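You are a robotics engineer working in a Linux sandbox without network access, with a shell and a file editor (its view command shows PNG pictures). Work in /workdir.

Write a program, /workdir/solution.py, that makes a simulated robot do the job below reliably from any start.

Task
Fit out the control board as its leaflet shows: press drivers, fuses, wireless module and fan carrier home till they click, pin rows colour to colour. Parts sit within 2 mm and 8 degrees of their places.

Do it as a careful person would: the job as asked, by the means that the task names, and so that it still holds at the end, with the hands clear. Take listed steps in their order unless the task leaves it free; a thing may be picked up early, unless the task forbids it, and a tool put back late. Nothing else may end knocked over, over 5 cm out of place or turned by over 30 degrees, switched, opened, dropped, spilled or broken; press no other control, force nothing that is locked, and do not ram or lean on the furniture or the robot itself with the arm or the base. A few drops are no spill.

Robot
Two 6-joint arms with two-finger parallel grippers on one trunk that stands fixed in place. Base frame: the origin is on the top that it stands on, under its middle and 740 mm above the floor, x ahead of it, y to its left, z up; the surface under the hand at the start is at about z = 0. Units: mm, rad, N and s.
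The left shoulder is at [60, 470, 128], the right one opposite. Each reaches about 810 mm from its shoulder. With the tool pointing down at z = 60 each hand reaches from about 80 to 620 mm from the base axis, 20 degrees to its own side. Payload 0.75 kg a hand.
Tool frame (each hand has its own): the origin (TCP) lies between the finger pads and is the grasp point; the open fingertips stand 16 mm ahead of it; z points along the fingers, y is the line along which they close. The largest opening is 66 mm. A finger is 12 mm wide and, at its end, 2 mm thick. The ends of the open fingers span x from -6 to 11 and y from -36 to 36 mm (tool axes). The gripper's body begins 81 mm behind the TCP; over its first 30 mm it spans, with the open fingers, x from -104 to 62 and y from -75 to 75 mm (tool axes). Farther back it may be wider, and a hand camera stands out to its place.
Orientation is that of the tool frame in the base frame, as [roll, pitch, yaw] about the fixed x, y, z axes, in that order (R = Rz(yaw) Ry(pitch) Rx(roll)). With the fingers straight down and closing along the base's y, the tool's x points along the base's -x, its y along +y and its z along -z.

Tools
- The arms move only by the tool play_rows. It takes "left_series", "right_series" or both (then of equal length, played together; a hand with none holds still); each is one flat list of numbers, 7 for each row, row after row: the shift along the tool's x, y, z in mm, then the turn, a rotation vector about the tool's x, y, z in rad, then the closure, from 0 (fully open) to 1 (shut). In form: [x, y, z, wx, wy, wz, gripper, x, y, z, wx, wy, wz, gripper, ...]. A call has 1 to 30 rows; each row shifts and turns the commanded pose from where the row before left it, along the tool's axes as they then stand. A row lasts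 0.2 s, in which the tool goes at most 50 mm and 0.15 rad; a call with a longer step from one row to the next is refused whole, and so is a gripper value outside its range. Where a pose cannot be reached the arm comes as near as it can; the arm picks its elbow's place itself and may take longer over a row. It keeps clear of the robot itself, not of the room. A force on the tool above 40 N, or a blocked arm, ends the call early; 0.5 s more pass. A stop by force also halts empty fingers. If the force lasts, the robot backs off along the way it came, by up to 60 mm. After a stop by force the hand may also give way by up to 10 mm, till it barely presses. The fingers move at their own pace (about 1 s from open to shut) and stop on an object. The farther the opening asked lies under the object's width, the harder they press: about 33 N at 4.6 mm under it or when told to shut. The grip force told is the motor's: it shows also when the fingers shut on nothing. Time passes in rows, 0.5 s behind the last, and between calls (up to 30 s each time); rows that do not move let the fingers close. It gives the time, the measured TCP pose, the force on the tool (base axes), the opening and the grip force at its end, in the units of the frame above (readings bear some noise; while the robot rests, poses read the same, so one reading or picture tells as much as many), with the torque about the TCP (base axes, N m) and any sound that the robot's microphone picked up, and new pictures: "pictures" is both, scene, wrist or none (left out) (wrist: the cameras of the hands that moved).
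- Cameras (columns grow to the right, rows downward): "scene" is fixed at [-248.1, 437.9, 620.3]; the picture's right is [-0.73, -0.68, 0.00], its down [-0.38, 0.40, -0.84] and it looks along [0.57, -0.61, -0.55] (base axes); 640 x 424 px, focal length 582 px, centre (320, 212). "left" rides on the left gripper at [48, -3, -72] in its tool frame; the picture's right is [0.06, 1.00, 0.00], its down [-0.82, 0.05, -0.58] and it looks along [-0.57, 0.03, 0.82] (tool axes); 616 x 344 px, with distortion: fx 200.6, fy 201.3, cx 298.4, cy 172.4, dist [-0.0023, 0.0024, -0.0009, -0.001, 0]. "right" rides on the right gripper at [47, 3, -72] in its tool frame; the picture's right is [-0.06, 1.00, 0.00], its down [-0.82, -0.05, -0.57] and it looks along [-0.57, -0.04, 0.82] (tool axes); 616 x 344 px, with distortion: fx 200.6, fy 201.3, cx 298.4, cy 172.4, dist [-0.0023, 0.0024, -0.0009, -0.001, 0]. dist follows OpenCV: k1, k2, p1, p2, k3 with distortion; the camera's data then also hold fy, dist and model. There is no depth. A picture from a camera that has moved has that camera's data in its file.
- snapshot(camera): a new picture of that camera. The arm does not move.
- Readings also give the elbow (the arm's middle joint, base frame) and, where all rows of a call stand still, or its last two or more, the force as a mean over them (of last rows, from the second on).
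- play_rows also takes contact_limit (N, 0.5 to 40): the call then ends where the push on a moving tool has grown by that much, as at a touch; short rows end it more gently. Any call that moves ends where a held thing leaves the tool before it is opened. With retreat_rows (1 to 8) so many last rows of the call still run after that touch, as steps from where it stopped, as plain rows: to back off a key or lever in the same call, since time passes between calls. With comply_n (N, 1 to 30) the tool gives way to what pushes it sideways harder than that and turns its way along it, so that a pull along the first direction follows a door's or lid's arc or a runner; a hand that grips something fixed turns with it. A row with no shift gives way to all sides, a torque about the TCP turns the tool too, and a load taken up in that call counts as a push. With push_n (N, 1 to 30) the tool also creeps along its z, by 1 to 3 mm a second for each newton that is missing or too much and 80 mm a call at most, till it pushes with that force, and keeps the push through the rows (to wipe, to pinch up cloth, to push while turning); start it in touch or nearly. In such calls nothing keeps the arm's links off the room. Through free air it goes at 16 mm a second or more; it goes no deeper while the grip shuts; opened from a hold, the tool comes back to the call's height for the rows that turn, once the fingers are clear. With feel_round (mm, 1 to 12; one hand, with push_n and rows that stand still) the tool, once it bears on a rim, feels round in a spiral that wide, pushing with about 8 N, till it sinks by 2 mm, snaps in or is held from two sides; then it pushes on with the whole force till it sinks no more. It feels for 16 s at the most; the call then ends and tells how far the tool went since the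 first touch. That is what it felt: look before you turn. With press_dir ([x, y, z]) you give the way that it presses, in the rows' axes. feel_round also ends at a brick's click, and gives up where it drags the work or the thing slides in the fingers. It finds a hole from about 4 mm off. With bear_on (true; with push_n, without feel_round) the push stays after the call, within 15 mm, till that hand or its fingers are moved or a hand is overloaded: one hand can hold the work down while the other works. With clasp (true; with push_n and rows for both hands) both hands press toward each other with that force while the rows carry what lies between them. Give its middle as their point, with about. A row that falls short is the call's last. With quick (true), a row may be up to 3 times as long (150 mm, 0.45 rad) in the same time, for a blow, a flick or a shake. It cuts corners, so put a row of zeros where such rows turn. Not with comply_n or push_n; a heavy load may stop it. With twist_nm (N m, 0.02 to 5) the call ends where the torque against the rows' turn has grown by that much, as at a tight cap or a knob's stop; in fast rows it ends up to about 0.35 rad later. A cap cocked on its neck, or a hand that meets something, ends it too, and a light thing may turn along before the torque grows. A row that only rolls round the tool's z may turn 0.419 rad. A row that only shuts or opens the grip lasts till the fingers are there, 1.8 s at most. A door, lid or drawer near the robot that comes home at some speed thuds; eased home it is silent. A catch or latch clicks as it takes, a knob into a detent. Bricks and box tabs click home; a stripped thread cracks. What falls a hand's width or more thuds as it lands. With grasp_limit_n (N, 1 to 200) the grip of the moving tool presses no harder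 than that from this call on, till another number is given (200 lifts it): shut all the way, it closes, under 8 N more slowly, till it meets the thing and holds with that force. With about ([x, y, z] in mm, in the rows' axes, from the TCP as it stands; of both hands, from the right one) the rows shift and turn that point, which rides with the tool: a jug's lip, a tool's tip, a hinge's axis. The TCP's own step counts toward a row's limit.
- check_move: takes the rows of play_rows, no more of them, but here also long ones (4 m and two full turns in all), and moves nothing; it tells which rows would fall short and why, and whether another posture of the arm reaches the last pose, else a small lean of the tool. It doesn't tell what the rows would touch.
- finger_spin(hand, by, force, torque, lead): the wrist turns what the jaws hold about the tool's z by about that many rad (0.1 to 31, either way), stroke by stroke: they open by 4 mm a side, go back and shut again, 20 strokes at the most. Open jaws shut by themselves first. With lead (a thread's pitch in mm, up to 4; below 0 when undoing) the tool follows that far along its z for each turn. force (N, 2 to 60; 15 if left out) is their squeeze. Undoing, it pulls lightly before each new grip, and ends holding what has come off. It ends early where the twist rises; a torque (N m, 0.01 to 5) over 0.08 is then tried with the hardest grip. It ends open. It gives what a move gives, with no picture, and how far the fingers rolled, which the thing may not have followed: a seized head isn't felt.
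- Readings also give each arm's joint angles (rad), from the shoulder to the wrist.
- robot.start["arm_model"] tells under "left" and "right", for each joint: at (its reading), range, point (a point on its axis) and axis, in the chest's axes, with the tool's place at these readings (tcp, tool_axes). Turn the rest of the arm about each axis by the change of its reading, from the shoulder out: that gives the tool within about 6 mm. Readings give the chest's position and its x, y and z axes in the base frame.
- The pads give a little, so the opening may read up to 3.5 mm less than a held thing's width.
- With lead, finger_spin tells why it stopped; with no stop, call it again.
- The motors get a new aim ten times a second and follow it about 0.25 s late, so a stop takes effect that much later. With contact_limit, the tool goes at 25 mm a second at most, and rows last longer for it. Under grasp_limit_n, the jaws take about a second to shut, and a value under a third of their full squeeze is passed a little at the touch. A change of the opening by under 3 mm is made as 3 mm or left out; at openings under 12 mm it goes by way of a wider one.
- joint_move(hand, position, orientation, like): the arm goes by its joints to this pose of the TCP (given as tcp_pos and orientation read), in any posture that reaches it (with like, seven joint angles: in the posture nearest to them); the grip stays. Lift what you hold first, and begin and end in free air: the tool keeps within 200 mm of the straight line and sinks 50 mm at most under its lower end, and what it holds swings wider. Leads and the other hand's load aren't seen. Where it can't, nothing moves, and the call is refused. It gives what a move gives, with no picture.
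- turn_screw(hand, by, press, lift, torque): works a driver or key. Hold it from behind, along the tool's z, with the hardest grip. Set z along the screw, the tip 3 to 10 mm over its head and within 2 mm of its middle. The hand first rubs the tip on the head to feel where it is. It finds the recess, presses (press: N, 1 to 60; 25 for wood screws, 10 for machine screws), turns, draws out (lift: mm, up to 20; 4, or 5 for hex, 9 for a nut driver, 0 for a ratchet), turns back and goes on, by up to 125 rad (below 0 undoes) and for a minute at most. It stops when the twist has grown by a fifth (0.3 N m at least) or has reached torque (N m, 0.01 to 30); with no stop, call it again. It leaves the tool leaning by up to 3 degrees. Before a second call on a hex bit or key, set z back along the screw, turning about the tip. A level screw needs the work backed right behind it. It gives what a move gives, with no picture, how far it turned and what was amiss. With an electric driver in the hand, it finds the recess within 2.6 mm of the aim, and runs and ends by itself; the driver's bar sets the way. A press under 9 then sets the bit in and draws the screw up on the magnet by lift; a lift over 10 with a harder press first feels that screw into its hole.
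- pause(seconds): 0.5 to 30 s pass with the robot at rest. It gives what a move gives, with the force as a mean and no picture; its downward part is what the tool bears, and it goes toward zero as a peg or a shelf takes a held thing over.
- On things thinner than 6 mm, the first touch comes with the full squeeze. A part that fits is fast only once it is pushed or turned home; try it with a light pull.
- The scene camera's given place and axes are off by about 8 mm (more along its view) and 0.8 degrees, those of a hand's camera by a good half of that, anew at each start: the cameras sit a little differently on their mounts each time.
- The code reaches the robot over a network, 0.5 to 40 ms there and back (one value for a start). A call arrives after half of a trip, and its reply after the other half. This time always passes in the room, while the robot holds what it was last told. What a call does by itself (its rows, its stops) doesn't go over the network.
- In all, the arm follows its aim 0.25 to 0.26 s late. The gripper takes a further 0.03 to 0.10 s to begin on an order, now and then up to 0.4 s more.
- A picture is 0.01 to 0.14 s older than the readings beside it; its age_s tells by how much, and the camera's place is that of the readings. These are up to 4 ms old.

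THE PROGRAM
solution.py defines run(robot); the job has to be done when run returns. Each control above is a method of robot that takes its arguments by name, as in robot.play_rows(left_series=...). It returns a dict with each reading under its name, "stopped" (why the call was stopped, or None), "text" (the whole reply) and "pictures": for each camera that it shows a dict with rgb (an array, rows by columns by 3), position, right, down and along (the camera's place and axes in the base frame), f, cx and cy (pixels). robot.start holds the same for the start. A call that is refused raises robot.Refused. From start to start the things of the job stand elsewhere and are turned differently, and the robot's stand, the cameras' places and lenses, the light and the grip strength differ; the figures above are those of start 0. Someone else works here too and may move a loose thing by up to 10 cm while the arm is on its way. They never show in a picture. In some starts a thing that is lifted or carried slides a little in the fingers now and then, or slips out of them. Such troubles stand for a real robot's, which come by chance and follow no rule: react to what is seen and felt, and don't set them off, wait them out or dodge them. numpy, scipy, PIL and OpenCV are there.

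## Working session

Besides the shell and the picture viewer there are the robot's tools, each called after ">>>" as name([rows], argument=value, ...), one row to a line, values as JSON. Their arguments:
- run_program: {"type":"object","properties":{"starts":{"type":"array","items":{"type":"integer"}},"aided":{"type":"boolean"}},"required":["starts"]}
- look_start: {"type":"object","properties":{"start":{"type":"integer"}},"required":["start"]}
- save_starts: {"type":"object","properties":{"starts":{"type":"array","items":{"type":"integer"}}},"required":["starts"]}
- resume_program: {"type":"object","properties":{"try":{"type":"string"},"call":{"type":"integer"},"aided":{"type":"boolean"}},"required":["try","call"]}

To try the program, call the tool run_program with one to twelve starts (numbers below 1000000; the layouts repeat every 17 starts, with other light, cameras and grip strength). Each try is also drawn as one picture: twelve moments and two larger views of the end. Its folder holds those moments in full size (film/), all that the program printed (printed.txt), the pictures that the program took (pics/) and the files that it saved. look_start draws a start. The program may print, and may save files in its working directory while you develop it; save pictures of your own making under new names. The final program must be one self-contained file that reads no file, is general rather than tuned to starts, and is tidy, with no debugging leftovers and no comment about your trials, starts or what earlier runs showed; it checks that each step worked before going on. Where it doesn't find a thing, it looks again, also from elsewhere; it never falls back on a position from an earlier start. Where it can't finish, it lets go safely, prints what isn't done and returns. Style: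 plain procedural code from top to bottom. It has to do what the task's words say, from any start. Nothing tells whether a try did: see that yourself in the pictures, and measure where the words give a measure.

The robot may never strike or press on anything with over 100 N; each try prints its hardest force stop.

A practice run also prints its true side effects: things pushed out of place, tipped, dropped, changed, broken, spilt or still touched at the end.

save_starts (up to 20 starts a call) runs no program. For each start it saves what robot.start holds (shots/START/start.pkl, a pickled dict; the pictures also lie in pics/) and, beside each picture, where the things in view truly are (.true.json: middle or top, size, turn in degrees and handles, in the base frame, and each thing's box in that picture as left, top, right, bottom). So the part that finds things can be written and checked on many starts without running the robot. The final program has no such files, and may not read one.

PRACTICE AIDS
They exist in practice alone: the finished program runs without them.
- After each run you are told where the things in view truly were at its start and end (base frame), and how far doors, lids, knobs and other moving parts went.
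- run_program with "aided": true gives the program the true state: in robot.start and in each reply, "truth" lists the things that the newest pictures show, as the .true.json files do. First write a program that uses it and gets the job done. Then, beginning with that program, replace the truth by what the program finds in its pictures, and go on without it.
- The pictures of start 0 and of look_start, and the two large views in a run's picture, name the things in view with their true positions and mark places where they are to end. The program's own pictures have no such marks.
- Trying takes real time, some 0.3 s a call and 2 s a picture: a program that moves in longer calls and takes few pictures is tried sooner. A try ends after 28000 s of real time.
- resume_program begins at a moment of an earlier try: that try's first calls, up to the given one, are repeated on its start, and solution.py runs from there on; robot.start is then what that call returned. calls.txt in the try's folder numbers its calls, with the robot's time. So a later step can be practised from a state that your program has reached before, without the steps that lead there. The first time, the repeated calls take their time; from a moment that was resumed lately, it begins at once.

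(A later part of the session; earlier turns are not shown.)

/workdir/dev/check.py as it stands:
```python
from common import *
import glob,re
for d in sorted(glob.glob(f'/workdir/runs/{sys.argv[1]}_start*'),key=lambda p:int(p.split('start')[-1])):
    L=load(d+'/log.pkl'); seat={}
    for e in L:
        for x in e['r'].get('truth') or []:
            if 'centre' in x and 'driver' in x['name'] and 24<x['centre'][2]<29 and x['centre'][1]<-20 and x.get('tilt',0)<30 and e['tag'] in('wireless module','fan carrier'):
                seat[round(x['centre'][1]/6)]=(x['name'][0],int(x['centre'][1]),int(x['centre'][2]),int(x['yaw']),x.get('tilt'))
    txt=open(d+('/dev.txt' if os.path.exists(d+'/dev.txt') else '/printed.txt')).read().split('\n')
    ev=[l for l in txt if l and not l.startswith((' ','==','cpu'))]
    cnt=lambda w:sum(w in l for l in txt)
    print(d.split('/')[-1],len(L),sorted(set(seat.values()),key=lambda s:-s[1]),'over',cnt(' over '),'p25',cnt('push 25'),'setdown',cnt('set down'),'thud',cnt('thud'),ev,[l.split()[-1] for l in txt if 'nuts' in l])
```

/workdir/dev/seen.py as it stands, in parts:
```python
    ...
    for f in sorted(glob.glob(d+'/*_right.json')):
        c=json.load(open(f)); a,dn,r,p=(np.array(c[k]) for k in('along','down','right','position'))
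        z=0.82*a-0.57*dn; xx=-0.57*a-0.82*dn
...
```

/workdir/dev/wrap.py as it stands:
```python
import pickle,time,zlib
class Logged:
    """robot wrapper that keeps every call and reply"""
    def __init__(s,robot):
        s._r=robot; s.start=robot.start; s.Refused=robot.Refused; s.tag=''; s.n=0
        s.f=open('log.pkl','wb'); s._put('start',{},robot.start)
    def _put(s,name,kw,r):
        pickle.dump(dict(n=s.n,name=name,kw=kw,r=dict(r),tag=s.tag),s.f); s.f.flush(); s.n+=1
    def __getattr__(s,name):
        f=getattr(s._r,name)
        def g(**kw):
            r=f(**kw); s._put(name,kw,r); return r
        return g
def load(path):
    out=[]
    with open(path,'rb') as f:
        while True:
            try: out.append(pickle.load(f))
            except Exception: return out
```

View /workdir/v/seen.png

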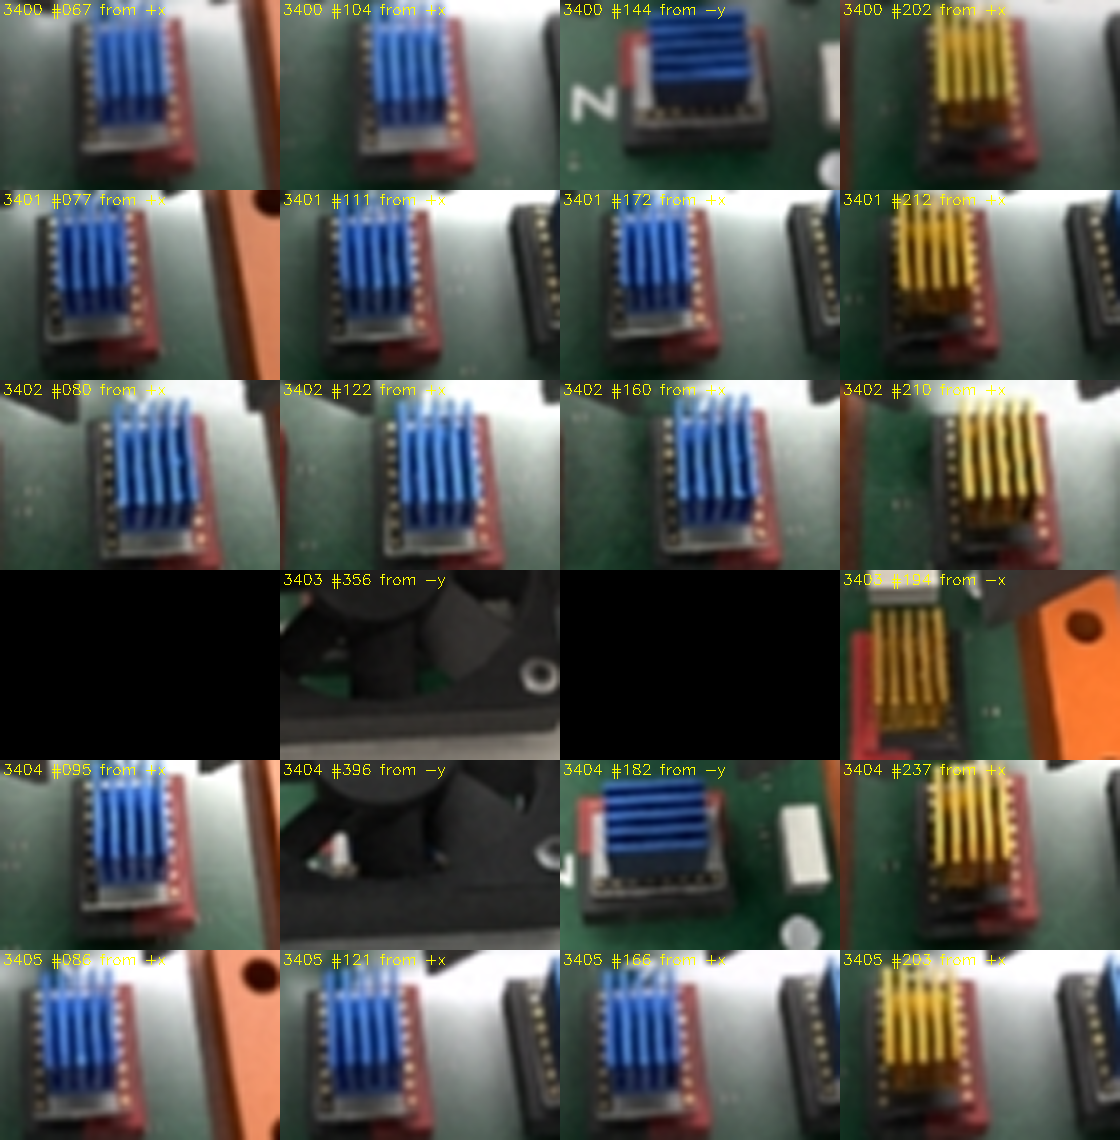

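>>> run_program(starts=[3406,3407,3408,3409,3410,3411])

```text
start 3406: the program ran to its end; ended at 780 s after 329 calls; force stops 0; side effects: none; picture: runs/038_start3406/film.png
truly, at the start (base frame, mm): blue motor driver middle [251.0, 3.0, 7.0], turned -107.0 degrees; blue motor driver middle [195.0, -98.0, 7.0], turned 139.0 degrees; blue motor driver middle [449.0, 103.0, 7.0], turned -29.0 degrees; gold motor driver middle [425.0, -14.0, 7.0], turned -63.0 degrees; red fuse middle [277.0, 92.0, 4.0], turned -104.0 degrees; yellow fuse middle [471.0, 56.0, 3.0], turned 70.0 degrees; wireless module middle [432.0, -144.0, 7.0], turned -171.0 degrees; fan carrier middle [270.0, -272.0, 24.0], turned -27.0 degrees; spare gear middle [331.0, 284.0, 25.0], turned -90.0 degrees; cover nut middle [331.0, 428.0, 97.0], turned -90.0 degrees; board leaflet middle [620.0, -166.0, 133.0], turned -92.0 degrees; stripped gear middle [331.0, 463.0, 68.0], turned -84.0 degrees; extruder cover middle [331.0, 474.0, 85.0], turned -90.0 degrees
truly, at the end (base frame, mm): blue motor driver middle [349.0, -110.0, 25.0], turned -90.0 degrees; blue motor driver middle [349.0, -75.0, 25.0], turned -90.0 degrees; blue motor driver middle [349.0, -143.0, 25.0], turned -90.0 degrees; gold motor driver middle [349.0, -177.0, 26.0], turned -90.0 degrees; red fuse middle [304.0, -74.0, 23.0], turned 90.0 degrees; yellow fuse middle [304.0, -110.0, 23.0], turned 90.0 degrees; wireless module middle [305.0, -172.0, 21.0], turned -90.0 degrees; fan carrier middle [349.0, -126.0, 32.0], turned 90.0 degrees
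wireless module: it slipped from the right hand
all parts are home

start 3407: the program ran to its end; ended at 983 s after 402 calls; force stops 0; side effects: none; picture: runs/038_start3407/film.png
truly, at the start (base frame, mm): blue motor driver middle [556.0, 102.0, 7.0], turned -119.0 degrees; blue motor driver middle [338.0, 7.0, 7.0], turned 152.0 degrees; blue motor driver middle [242.0, -64.0, 7.0], turned 18.0 degrees; gold motor driver middle [456.0, 108.0, 7.0], turned -19.0 degrees; red fuse middle [226.0, -15.0, 3.0], turned 170.0 degrees; yellow fuse middle [209.0, 185.0, 3.0], turned -82.0 degrees; wireless module middle [461.0, -135.0, 7.0], turned -12.0 degrees; fan carrier middle [171.0, -46.0, 24.0], turned 86.0 degrees; spare gear middle [331.0, 284.0, 25.0], turned -90.0 degrees; board leaflet middle [614.0, -158.0, 133.0], turned -87.0 degrees; stripped gear middle [331.0, 463.0, 68.0], turned -84.0 degrees; extruder cover middle [331.0, 474.0, 85.0], turned -90.0 degrees; cover nut middle [331.0, 519.0, 97.0], turned -90.0 degrees
truly, at the end (base frame, mm): blue motor driver middle [349.0, -109.0, 25.0], turned -90.0 degrees; blue motor driver middle [349.0, -75.0, 26.0], turned -91.0 degrees; red fuse middle [304.0, -74.0, 23.0], turned 90.0 degrees; yellow fuse middle [304.0, -110.0, 23.0], turned 90.0 degrees; wireless module middle [306.0, -172.0, 21.0], turned -90.0 degrees; fan carrier middle [349.0, -126.0, 32.0], turned 90.0 degrees; cover nut middle [331.0, 429.0, 97.0], turned -90.0 degrees; extruder cover middle [331.0, 474.0, 85.0], turned -90.0 degrees; spare gear middle [331.0, 284.0, 25.0], turned -90.0 degrees; stripped gear middle [331.0, 463.0, 68.0], turned -84.0 degrees
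wireless module: it slipped from the right hand
fan carrier: it slipped from the right hand
all parts are home

start 3408: the program ran to its end; ended at 651 s after 270 calls; force stops 0; side effects: none; picture: runs/038_start3408/film.png
truly, at the start (base frame, mm): blue motor driver middle [312.0, 40.0, 11.0], turned -56.0 degrees; blue motor driver middle [175.0, 244.0, 7.0], turned 86.0 degrees; blue motor driver middle [310.0, -17.0, 8.0], turned -179.0 degrees; gold motor driver middle [425.0, 66.0, 7.0], turned -135.0 degrees; red fuse middle [164.0, -58.0, 3.0], turned -139.0 degrees; yellow fuse middle [396.0, -93.0, 5.0], turned 2.0 degrees; wireless module middle [202.0, -102.0, 7.0], turned -11.0 degrees; fan carrier middle [388.0, -323.0, 24.0], turned -167.0 degrees; spare gear middle [331.0, 284.0, 25.0], turned -90.0 degrees; cover nut middle [331.0, 428.0, 97.0], turned -90.0 degrees; board leaflet middle [635.0, -106.0, 133.0], turned -90.0 degrees; stripped gear middle [331.0, 463.0, 68.0], turned -84.0 degrees; extruder cover middle [331.0, 474.0, 85.0], turned -90.0 degrees; cover nut middle [331.0, 518.0, 97.0], turned -90.0 degrees
truly, at the end (base frame, mm): blue motor driver middle [349.0, -76.0, 25.0], turned -90.0 degrees; red fuse middle [304.0, -74.0, 23.0], turned 90.0 degrees; yellow fuse middle [304.0, -110.0, 23.0], turned 90.0 degrees; wireless module middle [305.0, -172.0, 21.0], turned -90.0 degrees; fan carrier middle [349.0, -126.0, 32.0], turned -90.0 degrees; cover nut middle [331.0, 428.0, 97.0], turned -90.0 degrees; extruder cover middle [331.0, 474.0, 85.0], turned -90.0 degrees; stripped gear middle [331.0, 463.0, 68.0], turned -84.0 degrees; cover nut middle [331.0, 518.0, 97.0], turned -90.0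 degrees
all parts are home

start 3409: the program ran to its end; ended at 1248 s after 309 calls; force stops 0; side effects: none; picture: runs/038_start3409/film.png
truly, at the start (base frame, mm): blue motor driver middle [421.0, 214.0, 7.0], turned 64.0 degrees; blue motor driver middle [191.0, -95.0, 7.0], turned 8.0 degrees; blue motor driver middle [162.0, 20.0, 7.0], turned 158.0 degrees; gold motor driver middle [293.0, 17.0, 10.0], turned -127.0 degrees; red fuse middle [116.0, 74.0, 3.0], turned 73.0 degrees; yellow fuse middle [217.0, 25.0, 3.0], turned -131.0 degrees; wireless module middle [474.0, 88.0, 7.0], turned 94.0 degrees; fan carrier middle [221.0, -325.0, 24.0], turned -36.0 degrees; cover nut middle [331.0, 428.0, 97.0], turned -90.0 degrees; spare gear middle [331.0, 284.0, 25.0], turned -90.0 degrees; extruder cover middle [331.0, 474.0, 85.0], turned -90.0 degrees; stripped gear middle [331.0, 463.0, 68.0], turned -84.0 degrees; cover nut middle [331.0, 518.0, 97.0], turned -90.0 degrees; board leaflet middle [544.0, -203.0, 133.0], turned -97.0 degrees; extruder leaflet middle [635.0, 474.0, 133.0], turned -90.0 degrees
truly, at the end (base frame, mm): blue motor driver middle [349.0, -143.0, 25.0], turned -90.0 degrees; blue motor driver middle [349.0, -110.0, 25.0], turned -90.0 degrees; blue motor driver middle [349.0, -76.0, 26.0], turned -90.0 degrees; gold motor driver middle [349.0, -178.0, 25.0], turned -90.0 degrees; red fuse middle [21.0, 72.0, 3.0], turned 73.0 degrees; yellow fuse middle [217.0, 25.0, 3.0], turned -131.0 degrees; fan carrier middle [221.0, -325.0, 24.0], turned -36.0 degrees; cover nut middle [331.0, 428.0, 97.0], turned -90.0 degrees; extruder cover middle [331.0, 474.0, 85.0], turned -90.0 degrees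; spare gear middle [331.0, 284.0, 25.0], turned -90.0 degrees; stripped gear middle [331.0, 463.0, 68.0], turned -84.0 degrees; cover nut middle [331.0, 518.0, 97.0], turned -90.0 degrees; board leaflet middle [544.0, -203.0, 133.0], turned -97.0 degrees
10 A fuse: the 10 A fuse is not where it was
10 A fuse: no way to grip the 10 A fuse
10 A fuse: no way to grip the 10 A fuse
10 A fuse: no way to grip the 10 A fuse
10 A fuse: no way to grip the 10 A fuse
10 A fuse: no way to grip the 10 A fuse
10 A fuse: no way to grip the 10 A fuse
10 A fuse: no way to grip the 10 A fuse
not done: 10 A fuse, 20 A fuse, wireless module, fan carrier

start 3410: the program ran to its end; ended at 780 s after 322 calls; force stops 0; side effects: none; picture: runs/038_start3410/film.png
truly, at the start (base frame, mm): blue motor driver middle [175.0, -140.0, 7.0], turned -111.0 degrees; blue motor driver middle [442.0, -158.0, 7.0], turned 15.0 degrees; blue motor driver middle [459.0, 51.0, 7.0], turned 95.0 degrees; gold motor driver middle [151.0, -20.0, 7.0], turned -89.0 degrees; red fuse middle [242.0, -54.0, 3.0], turned -49.0 degrees; yellow fuse middle [236.0, 6.0, 3.0], turned 95.0 degrees; wireless module middle [424.0, -41.0, 7.0], turned 65.0 degrees; fan carrier middle [322.0, -360.0, 24.0], turned -167.0 degrees; spare gear middle [331.0, 284.0, 25.0], turned -90.0 degrees; board leaflet middle [594.0, -47.0, 133.0], turned -88.0 degrees; stripped gear middle [331.0, 463.0, 68.0], turned -84.0 degrees; extruder cover middle [331.0, 474.0, 85.0], turned -90.0 degrees
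truly, at the end (base frame, mm): red fuse middle [304.0, -74.0, 23.0], turned 90.0 degrees; yellow fuse middle [304.0, -110.0, 23.0], turned 90.0 degrees; wireless module middle [306.0, -172.0, 21.0], turned -90.0 degrees; fan carrier middle [349.0, -126.0, 32.0], turned -90.0 degrees
driver Y: the driver Y is not where it was
all parts are home

start 3411: the program ran to its end; ended at 736 s after 298 calls; force stops 0; side effects: none; picture: runs/038_start3411/film.png
truly, at the start (base frame, mm): blue motor driver middle [179.0, -75.0, 7.0], turned -132.0 degrees; blue motor driver middle [241.0, 4.0, 7.0], turned 14.0 degrees; blue motor driver middle [219.0, 91.0, 7.0], turned 28.0 degrees; gold motor driver middle [431.0, 132.0, 7.0], turned -57.0 degrees; red fuse middle [399.0, 9.0, 3.0], turned -154.0 degrees; yellow fuse middle [506.0, 82.0, 3.0], turned 108.0 degrees; wireless module middle [238.0, -42.0, 7.0], turned 130.0 degrees; fan carrier middle [431.0, -228.0, 24.0], turned -113.0 degrees; spare gear middle [331.0, 284.0, 25.0], turned -90.0 degrees; cover nut middle [331.0, 429.0, 97.0], turned -90.0 degrees; board leaflet middle [608.0, -204.0, 133.0], turned -89.0 degrees; stripped gear middle [331.0, 463.0, 68.0], turned -84.0 degrees; extruder cover middle [331.0, 474.0, 85.0], turned -90.0 degrees; cover nut middle [331.0, 519.0, 97.0], turned -90.0 degrees
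truly, at the end (base frame, mm): red fuse middle [304.0, -74.0, 23.0], turned 90.0 degrees; yellow fuse middle [304.0, -110.0, 23.0], turned 90.0 degrees; wireless module middle [305.0, -172.0, 21.0], turned -90.0 degrees; fan carrier middle [349.0, -126.0, 32.0], turned 90.0 degrees; cover nut middle [331.0, 429.0, 97.0], turned -90.0 degrees; extruder cover middle [331.0, 474.0, 85.0], turned -90.0 degrees; stripped gear middle [331.0, 463.0, 68.0], turned -84.0 degrees; spare gear middle [331.0, 284.0, 25.0], turned -90.0 degrees; board leaflet middle [608.0, -204.0, 133.0], turned -89.0 degrees
driver Y: the grip missed
driver Y: the driver Y is not where it was
all parts are home
```

```bash
cd /workdir; cp dev_solution.py solution.py; cat dev_solution.py; cat dev/devrun.py; cat res.sh
```

```text
import sys; sys.path[:0]=['/workdir','/workdir/dev']
import devrun
def run(robot): devrun.full(robot)
import sys; sys.path[:0]=['/workdir','/workdir/dev']
import sol
from sol import *
from wrap import Logged
import pickle,time
np.set_printoptions(precision=2,suppress=True,linewidth=170)
def save_state(tag):
    R=link['robot']; pickle.dump((arms,things,link['clutter'],R.n-1),open(f'state_{tag}.pkl','wb')); print('STATE',tag,'call',R.n-1)
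def load_state(robot,path):
    R=Logged(robot); a,t,c,n=pickle.load(open(path,'rb')); link.update(robot=R,random=np.random.default_rng(0),clutter=c,clicks=0,misses=0,doubtful=[],blocked=[]); arms.update(a); things.update(t); note_readings(robot.start); return R
def show(truth=None):
    for n in things:
        T=things[n]['pose']; print('  ',n,middle_of(n),'tilt %.0f'%np.degrees(np.arccos(T[2,2])),'q %.2f'%things[n].get('quality',0))
def hook(name,attempt):
    R=link['robot']; R.tag=name; print('==',name,attempt,'call',R.n-1,'cpu %.0f'%time.process_time(),flush=True)
    pickle.dump((arms,things,link['clutter'],R.n-1),open(f'state_{R.n-1}.pkl','wb'))
    if name=='driver X' and attempt==0 and not link['doubtful']: show()
def full(robot):
    so=sys.stdout; sys.stdout=open('dev.txt','w',buffering=1)
    import cases; R=Logged(robot); cases.install(R,'cases.pkl'); link['hook']=hook; sol.run(R)
    import resource; print('cpu %.0f mem %.0f'%(time.process_time(),resource.getrusage(0).ru_maxrss/1e3)); sys.stdout=so
class Dropper(Logged):
    """practice only: lets go of a carried part now and then, to try the recovery"""
    def setup(s,odds,most):
        s.odds=odds; s.most=dict(most); s.rng=np.random.default_rng(int(abs(s.start['left_tcp_pos'][0])*1000)+int(time.time())%1000); s.dropped={}
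    def play_rows(s,**kw):
        hand='left' if 'left_series' in kw else 'right'; rows=np.array(kw[hand+'_series']).reshape(-1,7); h=arms[hand]['holds']
        drop=False
        if h and len(rows)>=7 and set(kw)<={hand+'_series','pictures'} and not arms[OTHER[hand]]['holds'] and not h.get('tried') and 'lifted' in h:
            h['tried']=True; n=h['name']; kind=h['kind']
            if s.dropped.get(n,0)<s.most.get(kind,1) and s.rng.random()<s.odds.get(kind,s.odds['*']):
                drop=True; s.dropped[n]=s.dropped.get(n,0)+1
                k=int(s.rng.integers(3,len(rows)-1)); rows=rows[:k+1].copy(); rows[k-1:,6]=max(1-(h['width']+14)/66,0); kw[hand+'_series']=rows.ravel().tolist(); kw['pictures']='none'
        if h and tool_at(hand)[2,3]>0 and len(rows)>2: h['lifted']=True
        r=dict(s._r.play_rows(**kw))
        if drop:
            r['stopped']='the held thing left the tool (DROP %d)'%k; print('   DROP',h['name'],np.round(r[hand+'_tcp_pos']))
        s._put('play_rows',kw,r); return r
def dropping(robot,odds,most={},state=None):
    so=sys.stdout; sys.stdout=open('dev.txt','w',buffering=1)
    import cases; R=Dropper(robot); R.setup(odds,most); cases.install(R,'cases.pkl'); link['hook']=hook
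    if state:
        a,t,c,n=pickle.load(open(state,'rb')); link.update(robot=R,random=np.random.default_rng(0),clutter=c,clicks=0,misses=0,doubtful=[],blocked=[]); arms.update(a); things.update(t); note_readings(robot.start)
        build_models(); work(); let_go(); print('unfinished',unfinished())
    else: sol.run(R)
    import resource; print('cpu %.0f mem %.0f'%(time.process_time(),resource.getrusage(0).ru_maxrss/1e3)); sys.stdout=so
# usage: res.sh run call [odds]
cat > /workdir/solution.py <<P
import sys; sys.path[:0]=['/workdir','/workdir/dev']
import devrun
def run(robot): devrun.dropping(robot,${3:-{'*':0\}},{'carrier':9},'/workdir/runs/$1/state_$2.pkl')
P
```

>>> run_program(starts=[3402,3403,3406,3407,3409,3411], aided=true)

```text
start 3402: the program ran to its end; ended at 697 s after 308 calls; force stops 0; side effects: none; picture: runs/039_start3402/film.png
truly, at the start (base frame, mm): blue motor driver middle [190.0, 152.0, 7.0], turned 27.0 degrees; blue motor driver middle [252.0, -21.0, 7.0], turned 129.0 degrees; blue motor driver middle [438.0, 158.0, 7.0], turned -90.0 degrees; gold motor driver middle [438.0, -160.0, 7.0], turned 92.0 degrees; red fuse middle [464.0, -89.0, 3.0], turned -102.0 degrees; yellow fuse middle [200.0, -76.0, 3.0], turned -41.0 degrees; wireless module middle [430.0, 102.0, 7.0], turned 123.0 degrees; fan carrier middle [386.0, -299.0, 24.0], turned -124.0 degrees; spare gear middle [331.0, 284.0, 25.0], turned -90.0 degrees; cover nut middle [331.0, 428.0, 97.0], turned -90.0 degrees; extruder cover middle [331.0, 474.0, 85.0], turned -90.0 degrees; stripped gear middle [331.0, 463.0, 68.0], turned -84.0 degrees; board leaflet middle [615.0, -104.0, 133.0], turned -94.0 degrees; extruder leaflet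 middle [635.0, 474.0, 133.0], turned -90.0 degrees
truly, at the end (base frame, mm): red fuse middle [304.0, -75.0, 23.0], turned 90.0 degrees; yellow fuse middle [304.0, -110.0, 23.0], turned 90.0 degrees; wireless module middle [305.0, -173.0, 21.0], turned -90.0 degrees; fan carrier middle [349.0, -126.0, 32.0], turned -90.0 degrees; spare gear middle [331.0, 284.0, 25.0], turned -90.0 degrees

start 3403: the program ran to its end; ended at 647 s after 272 calls; force stops 0; side effects: none; picture: runs/039_start3403/film.png
truly, at the start (base frame, mm): blue motor driver middle [413.0, 15.0, 7.0], turned 66.0 degrees; blue motor driver middle [152.0, 54.0, 7.0], turned -49.0 degrees; blue motor driver middle [411.0, 101.0, 7.0], turned 135.0 degrees; gold motor driver middle [137.0, -88.0, 7.0], turned 76.0 degrees; red fuse middle [206.0, 170.0, 3.0], turned 74.0 degrees; yellow fuse middle [311.0, -69.0, 9.0], turned 42.0 degrees; wireless module middle [336.0, 10.0, 11.0], turned 126.0 degrees; fan carrier middle [387.0, -164.0, 24.0], turned -73.0 degrees; cover nut middle [281.0, 378.0, 97.0], turned -90.0 degrees; spare gear middle [281.0, 234.0, 25.0], turned -90.0 degrees; board leaflet middle [570.0, -143.0, 133.0], turned -88.0 degrees; extruder cover middle [281.0, 424.0, 85.0], turned -90.0 degrees; stripped gear middle [281.0, 413.0, 68.0], turned -84.0 degrees; cover nut middle [281.0, 468.0, 97.0], turned -90.0 degrees; extruder leaflet middle [585.0, 424.0, 133.0], turned -90.0 degrees
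truly, at the end (base frame, mm): blue motor driver middle [299.0, -159.0, 25.0], turned -90.0 degrees; red fuse middle [254.0, -124.0, 23.0], turned 90.0 degrees; yellow fuse middle [254.0, -160.0, 23.0], turned -90.0 degrees; wireless module middle [255.0, -223.0, 21.0], turned -90.0 degrees; fan carrier middle [299.0, -176.0, 32.0], turned 90.0 degrees; extruder cover middle [281.0, 424.0, 85.0], turned -90.0 degrees; spare gear middle [281.0, 234.0, 25.0], turned -90.0 degrees; extruder leaflet middle [585.0, 424.0, 133.0], turned -90.0 degrees; board leaflet middle [570.0, -143.0, 133.0], turned -88.0 degrees

start 3406: the program ran to its end; ended at 677 s after 293 calls; force stops 0; side effects: none; picture: runs/039_start3406/film.png
truly, at the start (base frame, mm): blue motor driver middle [251.0, 3.0, 7.0], turned -107.0 degrees; blue motor driver middle [195.0, -98.0, 7.0], turned 139.0 degrees; blue motor driver middle [449.0, 103.0, 7.0], turned -29.0 degrees; gold motor driver middle [425.0, -14.0, 7.0], turned -63.0 degrees; red fuse middle [277.0, 92.0, 4.0], turned -104.0 degrees; yellow fuse middle [471.0, 56.0, 3.0], turned 70.0 degrees; wireless module middle [432.0, -144.0, 7.0], turned -171.0 degrees; fan carrier middle [270.0, -272.0, 24.0], turned -27.0 degrees; spare gear middle [331.0, 284.0, 25.0], turned -90.0 degrees; cover nut middle [331.0, 428.0, 97.0], turned -90.0 degrees; board leaflet middle [620.0, -166.0, 133.0], turned -92.0 degrees; stripped gear middle [331.0, 463.0, 68.0], turned -84.0 degrees; extruder cover middle [331.0, 474.0, 85.0], turned -90.0 degrees
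truly, at the end (base frame, mm): red fuse middle [304.0, -75.0, 23.0], turned 90.0 degrees; yellow fuse middle [304.0, -110.0, 23.0], turned 90.0 degrees; wireless module middle [305.0, -172.0, 21.0], turned -90.0 degrees; fan carrier middle [349.0, -126.0, 32.0], turned 90.0 degrees

start 3407: the program ran to its end; ended at 680 s after 285 calls; force stops 0; side effects: none; picture: runs/039_start3407/film.png
truly, at the start (base frame, mm): blue motor driver middle [556.0, 102.0, 7.0], turned -119.0 degrees; blue motor driver middle [338.0, 7.0, 7.0], turned 152.0 degrees; blue motor driver middle [242.0, -64.0, 7.0], turned 18.0 degrees; gold motor driver middle [456.0, 108.0, 7.0], turned -19.0 degrees; red fuse middle [226.0, -15.0, 3.0], turned 170.0 degrees; yellow fuse middle [209.0, 185.0, 3.0], turned -82.0 degrees; wireless module middle [461.0, -135.0, 7.0], turned -12.0 degrees; fan carrier middle [171.0, -46.0, 24.0], turned 86.0 degrees; spare gear middle [331.0, 284.0, 25.0], turned -90.0 degrees; board leaflet middle [614.0, -158.0, 133.0], turned -87.0 degrees; stripped gear middle [331.0, 463.0, 68.0], turned -84.0 degrees; extruder cover middle [331.0, 474.0, 85.0], turned -90.0 degrees; cover nut middle [331.0, 519.0, 97.0], turned -90.0 degrees
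truly, at the end (base frame, mm): blue motor driver middle [349.0, -75.0, 25.0], turned -90.0 degrees; red fuse middle [304.0, -74.0, 23.0], turned 90.0 degrees; yellow fuse middle [304.0, -110.0, 23.0], turned 90.0 degrees; wireless module middle [305.0, -172.0, 21.0], turned -90.0 degrees; fan carrier middle [349.0, -126.0, 32.0], turned 90.0 degrees; cover nut middle [331.0, 429.0, 97.0], turned -90.0 degrees; spare gear middle [331.0, 284.0, 25.0], turned -90.0 degrees; extruder cover middle [331.0, 474.0, 85.0], turned -90.0 degrees; stripped gear middle [331.0, 463.0, 68.0], turned -84.0 degrees

start 3409: the program ran to its end; ended at 665 s after 279 calls; force stops 0; side effects: none; picture: runs/039_start3409/film.png
truly, at the start (base frame, mm): blue motor driver middle [421.0, 214.0, 7.0], turned 64.0 degrees; blue motor driver middle [191.0, -95.0, 7.0], turned 8.0 degrees; blue motor driver middle [162.0, 20.0, 7.0], turned 158.0 degrees; gold motor driver middle [293.0, 17.0, 10.0], turned -127.0 degrees; red fuse middle [116.0, 74.0, 3.0], turned 73.0 degrees; yellow fuse middle [217.0, 25.0, 3.0], turned -131.0 degrees; wireless module middle [474.0, 88.0, 7.0], turned 94.0 degrees; fan carrier middle [221.0, -325.0, 24.0], turned -36.0 degrees; cover nut middle [331.0, 428.0, 97.0], turned -90.0 degrees; spare gear middle [331.0, 284.0, 25.0], turned -90.0 degrees; extruder cover middle [331.0, 474.0, 85.0], turned -90.0 degrees; stripped gear middle [331.0, 463.0, 68.0], turned -84.0 degrees; cover nut middle [331.0, 518.0, 97.0], turned -90.0 degrees; board leaflet middle [544.0, -203.0, 133.0], turned -97.0 degrees; extruder leaflet middle [635.0, 474.0, 133.0], turned -90.0 degrees
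truly, at the end (base frame, mm): blue motor driver middle [349.0, -76.0, 26.0], turned -90.0 degrees; red fuse middle [304.0, -74.0, 23.0], turned 90.0 degrees; yellow fuse middle [304.0, -110.0, 23.0], turned 90.0 degrees; wireless module middle [305.0, -172.0, 21.0], turned -90.0 degrees; fan carrier middle [349.0, -126.0, 32.0], turned 90.0 degrees; cover nut middle [331.0, 428.0, 97.0], turned -90.0 degrees; extruder cover middle [331.0, 474.0, 85.0], turned -90.0 degrees; spare gear middle [331.0, 284.0, 25.0], turned -90.0 degrees; stripped gear middle [331.0, 463.0, 68.0], turned -84.0 degrees; cover nut middle [331.0, 518.0, 97.0], turned -90.0 degrees; board leaflet middle [544.0, -203.0, 133.0], turned -97.0 degrees

start 3411: the program ran to its end; ended at 758 s after 301 calls; force stops 0; side effects: none; picture: runs/039_start3411/film.png
truly, at the start (base frame, mm): blue motor driver middle [179.0, -75.0, 7.0], turned -132.0 degrees; blue motor driver middle [241.0, 4.0, 7.0], turned 14.0 degrees; blue motor driver middle [219.0, 91.0, 7.0], turned 28.0 degrees; gold motor driver middle [431.0, 132.0, 7.0], turned -57.0 degrees; red fuse middle [399.0, 9.0, 3.0], turned -154.0 degrees; yellow fuse middle [506.0, 82.0, 3.0], turned 108.0 degrees; wireless module middle [238.0, -42.0, 7.0], turned 130.0 degrees; fan carrier middle [431.0, -228.0, 24.0], turned -113.0 degrees; spare gear middle [331.0, 284.0, 25.0], turned -90.0 degrees; cover nut middle [331.0, 429.0, 97.0], turned -90.0 degrees; board leaflet middle [608.0, -204.0, 133.0], turned -89.0 degrees; stripped gear middle [331.0, 463.0, 68.0], turned -84.0 degrees; extruder cover middle [331.0, 474.0, 85.0], turned -90.0 degrees; cover nut middle [331.0, 519.0, 97.0], turned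 -90.0 degrees
truly, at the end (base frame, mm): red fuse middle [304.0, -74.0, 23.0], turned 90.0 degrees; yellow fuse middle [304.0, -110.0, 23.0], turned 90.0 degrees; wireless module middle [306.0, -172.0, 21.0], turned -90.0 degrees; fan carrier middle [349.0, -126.0, 32.0], turned 90.0 degrees; cover nut middle [331.0, 429.0, 97.0], turned -90.0 degrees; extruder cover middle [331.0, 474.0, 85.0], turned -90.0 degrees; stripped gear middle [331.0, 463.0, 68.0], turned -84.0 degrees; spare gear middle [331.0, 284.0, 25.0], turned -90.0 degrees; board leaflet middle [608.0, -204.0, 133.0], turned -89.0 degrees
```

```bash
cd /workdir/dev; python check.py 039; for s in 3402 3403 3406 3407; do echo == $s; grep -n "" ../runs/039_start$s/dev.txt | sed -n '/== wireless/,$p' | cut -c1-170 | grep -v "carrier \[" | head -60 | cut -d: -f2- | awk '/== fan/{exit} {print}'; done
```

```text
039_start3402 309 [('b', -75, 26, -91, 0), ('b', -109, 26, -90, 0), ('b', -143, 26, -90, 0), ('g', -177, 26, -90, 0)] over 8 p25 0 setdown 2 thud 0 ['all parts are home'] ['0.52]']
039_start3403 273 [('b', -126, 26, -90, 1), ('b', -159, 25, -90, 0), ('b', -193, 25, -90, 0), ('g', -227, 25, -90, 0)] over 8 p25 0 setdown 0 thud 0 ['all parts are home'] ['0.48]']
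039_start3406 294 [('b', -76, 26, -90, 0), ('b', -109, 26, -90, 0), ('b', -143, 25, -90, 0), ('g', -177, 25, -90, 0)] over 8 p25 1 setdown 0 thud 0 ['all parts are home'] [']']
039_start3407 286 [('b', -75, 25, -90, 0), ('b', -109, 26, -90, 1), ('b', -143, 26, -91, 1), ('g', -177, 26, -90, 0)] over 8 p25 0 setdown 2 thud 0 ['all parts are home'] ['0.47]']
039_start3409 280 [('b', -76, 26, -90, 1), ('b', -110, 26, -90, 1), ('b', -144, 25, -90, 0), ('g', -178, 25, -90, 0)] over 8 p25 0 setdown 1 thud 0 ['all parts are home'] ['0.48]']
039_start3411 302 [('b', -75, 25, -90, 0), ('b', -109, 25, -90, 0), ('b', -143, 26, -88, 1), ('g', -177, 25, -90, 0)] over 8 p25 0 setdown 1 thud 0 ['driver X: the driver X is not where it was', 'all parts are home'] ['0.49]']
== 3402
== wireless module 0 call 256 cpu 108
   grip right seat 1 6.1 5 [ 0.39  0.26 -0.88] [421.  94.  23.]
   relocate wireless module [-0.5  0.2 -0.  -0.1 -0.   0.3] 0.29
   grip right seat 1 6.2 5 [ 0.39  0.26 -0.88] [422.  95.  23.]
   relocate wireless module [ 0.2  0.4  0.1  0.   0.  -0.1] 0.33
   grip right seat 1 6.1 5 [ 0.39  0.26 -0.88] [422.  94.  23.]
   relocate wireless module [ 0.4  0.1  0.2 -0.  -0.   0.2] 0.33
   at [ 0.58 -0.33 -0.5  -0.   -0.01 -0.  ] [-1.7 -4.1  3.3]
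   gap right 19.2 20.2 33.0 [ -9.2 -16.8   0.9]
   sure 843 70 265
   load right [ 0.7  0.2 -0.5] [0.  0.7 0.2] gap 19.0
   load right [-0.  -0.1  0.3] [-0.1  0.2  0.1] gap 19.0
   board [-0.19 -0.5   0.25 -0.02 -0.07 -0.01]
   load right [-0.  -0.1  0.3] [-0.1  0.   0.1] gap 19.0
   board [-0.6  -0.55  0.34 -0.02 -0.09 -0.05]
   over [-1.21 -0.41  7.13 -0.46  0.54 -0.04]
   HEARD ['heard: snap']
   STOPPED right stopped in row 5 (right hand): it sank and bears again, or is held from two sides; the commanded pose is now the measured one 19.2 [-5.4 -2.8 -0.2]
   push 20 ['ch: [0.9, 0.0, -5.2]'] [-5.4 -2.8 -0.2] 19.2
   now [ 0.67  0.61 -0.33  0.18  0.2  -0.17]
== 3403
== wireless module 0 call 231 cpu 103
   grip right seat 0 3.5 5 [-0.46  0.24 -0.85] [338.   4.  25.]
   relocate wireless module [ 2.1  0.1 -0.1 -3.7 -1.1  0.2] 0.38
   grip right seat 0 4.0 5 [-0.41  0.09 -0.91] [336.   5.  26.]
   relocate wireless module [-0.8 -0.2  0.1  0.6  0.6  0. ] 0.39
   at [ 5.28 -1.34 -0.35  0.    0.   -0.01] [-6.  -7.3 -5.2]
   gap right 24.0 25.4 33.2 [-3.8 -4.5  0.3]
   sure 699 6 314
   load right [-0.9 -0.2 -0.2] [ 0.   1.1 -0.3] gap 24.0
   load right [ 0.1 -0.  -0.1] [-0.2  0.8  0.3] gap 24.0
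   board [-0.07  0.41  0.1   0.02  0.   -0.07]
   load right [ 0.  -0.  -0.1] [-0.2  1.1  0.3] gap 24.0
   board [-0.21  0.26  0.09  0.02  0.   -0.1 ]
   over [ 0.55 -0.18  6.86  0.28 -0.34 -0.11]
   HEARD ['heard: snap']
   STOPPED right stopped in row 5 (right hand): it sank and bears again, or is held from two sides; the commanded pose is now the measured one 24.0 [-0.8  1.4  1.5]
   push 20 [': [-0.1, -0.1, -5.9]'] [-0.8  1.4  1.5] 24.0
   now [ 0.69  0.23 -1.87  0.71 -0.67  0.21]
== 3406
== wireless module 0 call 233 cpu 91
   grip right seat 0 0.0 5 [-0.  0. -1.] [ 425. -145.   23.]
   relocate wireless module [ 0.1  0.4  0.1  0.  -0.1  0.8] 0.4
   grip right seat 0 0.0 5 [ 0.  0. -1.] [ 426. -145.   23.]
   relocate wireless module [-0.2  0.1  0.   0.   0.  -0. ] 0.4
   at [-0.43  0.03  0.21  0.    0.   -0.  ] [3.  1.5 4. ]
   gap right 24.1 25.4 33.1 [-1.1 -0.2  5.4]
   sure 455 28 403
   load right [-0.4 -0.   0.5] [ 0.3 -1.  -0. ] gap 24.1
   load right [ 0.8 -0.   0. ] [-0.3 -1.5 -0.2] gap 24.1
   board [-0.15  0.18  0.21  0.02  0.02  0.04]
   load right [-0.1  0.   0.4] [-0.2  0.9 -0.1] gap 24.1
   board [0.01 0.29 0.19 0.04 0.02 0.03]
   over [ 1.18  0.37  7.37  0.2  -0.08 -0.19]
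   HEARD ['heard: snap']
   STOPPED right stopped in row 5 (right hand): it sank and bears again, or is held from two sides; the commanded pose is now the measured one 24.1 [0.5 0.2 2.2]
   push 20 ['h: [-0.7, 0.2, -7.3]'] [0.5 0.2 2.2] 24.1
   now [ 0.44  0.83 -0.26  1.31 -0.83  0.15]
== 3407
== wireless module 0 call 242 cpu 103
   grip right seat 0 0.0 5 [ 0. -0. -1.] [ 458. -136.   24.]
   relocate wireless module [-0.6  1.2 -0.2  0.1 -0.1 -0.5] 0.38
   grip right seat 0 0.0 5 [ 0. -0. -1.] [ 456. -137.   24.]
   relocate wireless module [ 0.1 -0.1 -0.1 -0.   0.  -0.2] 0.41
   at [ 0.81 -1.64 -1.53 -0.   -0.    0.  ] [2.7 2.8 4. ]
   gap right 24.2 25.4 33.4 [2.7 1.7 6. ]
   sure 792 -9 348
   load right [-0.3 -0.1  0.8] [-0.3 -1.2  0.4] gap 24.2
   load right [ 0.1 -0.  -0.1] [ 0.   0.6 -0.1] gap 24.2
   board [ 0.33 -0.27  0.45 -0.   -0.01 -0.04]
   load right [ 0.1 -0.  -0.1] [ 0.   0.7 -0.1] gap 24.2
   board [ 0.5   0.17  0.37  0.02  0.   -0.11]
   over [-0.34 -0.25  6.65 -0.1   0.09 -0.09]
   HEARD ['heard: snap']
   STOPPED right stopped in row 5 (right hand): it sank and bears again, or is held from two sides; the commanded pose is now the measured one 24.2 [-0.5 -0.1  3.1]
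   push 20 ['ch: [0.2, 0.1, -6.2]'] [-0.5 -0.1  3.1] 24.2
   now [ 0.13  0.19 -2.55  0.52 -0.67 -0.08]
```

```bash
cd /workdir/dev; cat > seq.py <<'E'
# seq.py run first last [cols]: the program's own pictures, cropped to the fingers
import sys,glob,json,numpy as np,cv2
d=f'/workdir/runs/{sys.argv[1]}/pics'; a,b=int(sys.argv[2]),int(sys.argv[3]); ims=[]
for f in sorted(glob.glob(d+'/*.png')):
    n=int(f.split('/')[-1].split('_')[0])
    if not a<=n<=b or 'scene' in f: continue
    c=json.load(open(f.replace('.png','.json'))); al,dn,p=(np.array(c[k]) for k in('along','down','position')); z=0.82*al-0.57*dn; tcp=p-47*(-0.57*al-0.82*dn)+72*z
    im=cv2.imread(f)[70:230,190:410]
    im=np.ascontiguousarray(im); cv2.putText(im,'%d%s %d %d %d'%(n,f.split('_')[-1][0],*tcp),(2,12),0,0.4,(0,255,255),1); ims.append(im)
cols=6
while len(ims)%cols: ims.append(np.zeros_like(ims[0]))
cv2.imwrite('/workdir/v/seq.png',np.vstack([np.hstack(ims[i:i+cols]) for i in range(0,len(ims),cols)])); print(len(ims))
E
cat > lst.py <<'E'
import sys,glob,json,numpy as np
d=f'/workdir/runs/{sys.argv[1]}/pics'; a=int(sys.argv[2]); out=[]
for f in sorted(glob.glob(d+'/*t.json')):
    n=int(f.split('/')[-1].split('_')[0]); c=json.load(open(f)); al,dn,p=(np.array(c[k]) for k in('along','down','position')); z=0.82*al-0.57*dn; tcp=p-47*(-0.57*al-0.82*dn)+72*z
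    if n>=a: out.append('%d%s(%d %d %d)'%(n,f.split('_')[-1][0],*tcp))
print(' '.join(out))
E
python lst.py 038_start3406 260; echo; python lst.py 038_start3407 290
```

```text
260l(249 31 88) 261r(258 -10 79) 263r(302 -108 76) 264r(302 -107 58) 273r(300 -106 72) 274r(424 -127 49) 276r(426 -146 79) 277r(427 -143 85) 278r(427 -144 55) 288l(250 31 86) 289r(255 -10 76) 291r(251 -62 110) 293l(217 96 156) 294l(285 445 163) 295l(312 198 162) 296l(298 280 166) 298l(411 141 167) 299l(358 -40 165) 301r(199 -36 170) 302r(317 -328 166) 303r(309 -229 168) 304r(299 -232 171) 306r(405 -162 161) 309l(185 -73 41) 310l(167 -66 70) 311l(165 -66 75) 312l(165 -67 47) 320l(239 -2 184) 321r(202 -52 183) 322r(227 -31 189) 331l(266 22 191) 332r(242 -20 190) 335r(300 -173 74) 336r(300 -172 54) 343r(302 -175 70) 354r(248 -307 104) 355r(269 -270 122) 356r(268 -272 85) 360r(345 -124 98) 361r(345 -123 78) 371r(348 -123 94)

290r(302 -102 57) 298r(299 -102 69) 300r(460 -147 56) 301r(457 -129 84) 302r(455 -130 49) 309l(268 40 93) 310r(257 -11 65) 312r(298 -160 104) 315l(215 103 160) 316l(216 107 162) 317l(272 442 165) 318l(297 211 160) 319l(278 299 156) 320l(402 171 151) 321l(359 -9 150) 323r(196 -37 161) 324r(320 -326 162) 325r(311 -232 167) 326r(298 -237 168) 329r(399 -150 164) 330r(280 -126 86) 331r(333 -155 95) 332r(326 -126 99) 333r(334 -122 97) 335l(285 126 73) 337l(332 148 86) 338l(330 114 89) 339l(332 118 94) 341r(320 -125 72) 343r(348 -94 87) 344r(334 -107 49) 345r(335 -108 52) 346r(336 -106 57) 358r(271 -9 49) 360l(265 12 55) 361l(289 7 86) 363l(248 16 43) 364l(250 14 46) 372l(262 15 145) 373r(267 -58 161) 374r(258 -29 144) 380l(269 48 160) 381r(257 -12 136) 383r(308 -166 70) 384r(306 -169 53) 393r(307 -169 65) 403r(209 -45 99) 404r(168 -40 111) 405r(167 -37 83) 415l(213 109 161) 416l(271 439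 162) 417l(297 209 157) 418l(279 298 156) 419l(405 169 152) 420l(358 -11 150) 422r(197 -40 162) 423r(320 -328 163) 424r(312 -234 168) 425r(298 -236 168) 427r(399 -150 165) 428r(211 -52 103) 430r(168 -41 113) 431r(168 -41 83) 439r(347 -118 99) 440r(347 -119 82) 448r(346 -119 92)
```

```bash
cd /workdir/dev; python seq.py 038_start3406 274 292; cp ../v/seq.png ../v/s1.png; python seq.py 038_start3407 300 313; cp ../v/seq.png ../v/s2.png; python seq.py 037_start3402 295 345;  cp ../v/seq.png ../v/s3.png; python lst.py 037_start3402 270; python -c "
import cv2,numpy as np
cv2.imwrite('/workdir/v/seq.png',np.vstack([cv2.imread('/workdir/v/s%d.png'%i) for i in (1,2,3)]))"
```

```text
12
6
18
271l(229 7 57) 272r(261 -48 91) 273r(251 -25 73) 282l(239 34 77) 283r(244 -13 62) 285r(303 -109 71) 286r(305 -107 55) 294r(303 -108 71) 296r(406 60 87) 297r(395 76 62) 298r(395 77 68) 299r(412 86 46) 306l(235 36 74) 307r(241 -13 65) 310r(316 -174 66) 311r(314 -174 48) 326l(236 38 76) 327r(240 -14 65) 334r(202 -22 32) 337r(248 14 56) 338r(232 0 76) 339r(232 2 82) 340r(235 0 49) 350l(236 115 149) 351l(285 429 163) 352l(310 202 162) 353l(303 268 168) 355l(419 152 153) 356l(357 -28 157) 358r(178 -48 158) 359r(325 -346 148) 360r(315 -253 160) 361r(279 -240 160) 363r(387 -137 165) 364r(252 10 57) 366r(233 0 79) 367r(235 1 50) 374l(236 37 78) 375r(244 -13 66) 377r(303 -176 89) 379l(257 72 136) 380l(258 448 136) 382l(318 219 162) 383l(280 295 151) 384l(395 141 144) 385l(314 -30 145) 387r(175 -7 149) 388r(288 -368 158) 389r(336 -209 158) 390r(310 -215 139) 392r(398 -160 146) 393r(148 -180 60) 395r(132 -171 85) 396r(129 -172 46) 404l(239 38 79) 405r(243 -13 66) 407r(305 -179 69) 408r(305 -177 51) 416r(305 -176 67) 422r(424 -325 106) 423r(386 -297 116) 424r(386 -296 80) 428r(349 -126 96) 429r(349 -123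 81) 437r(350 -122 93)
```

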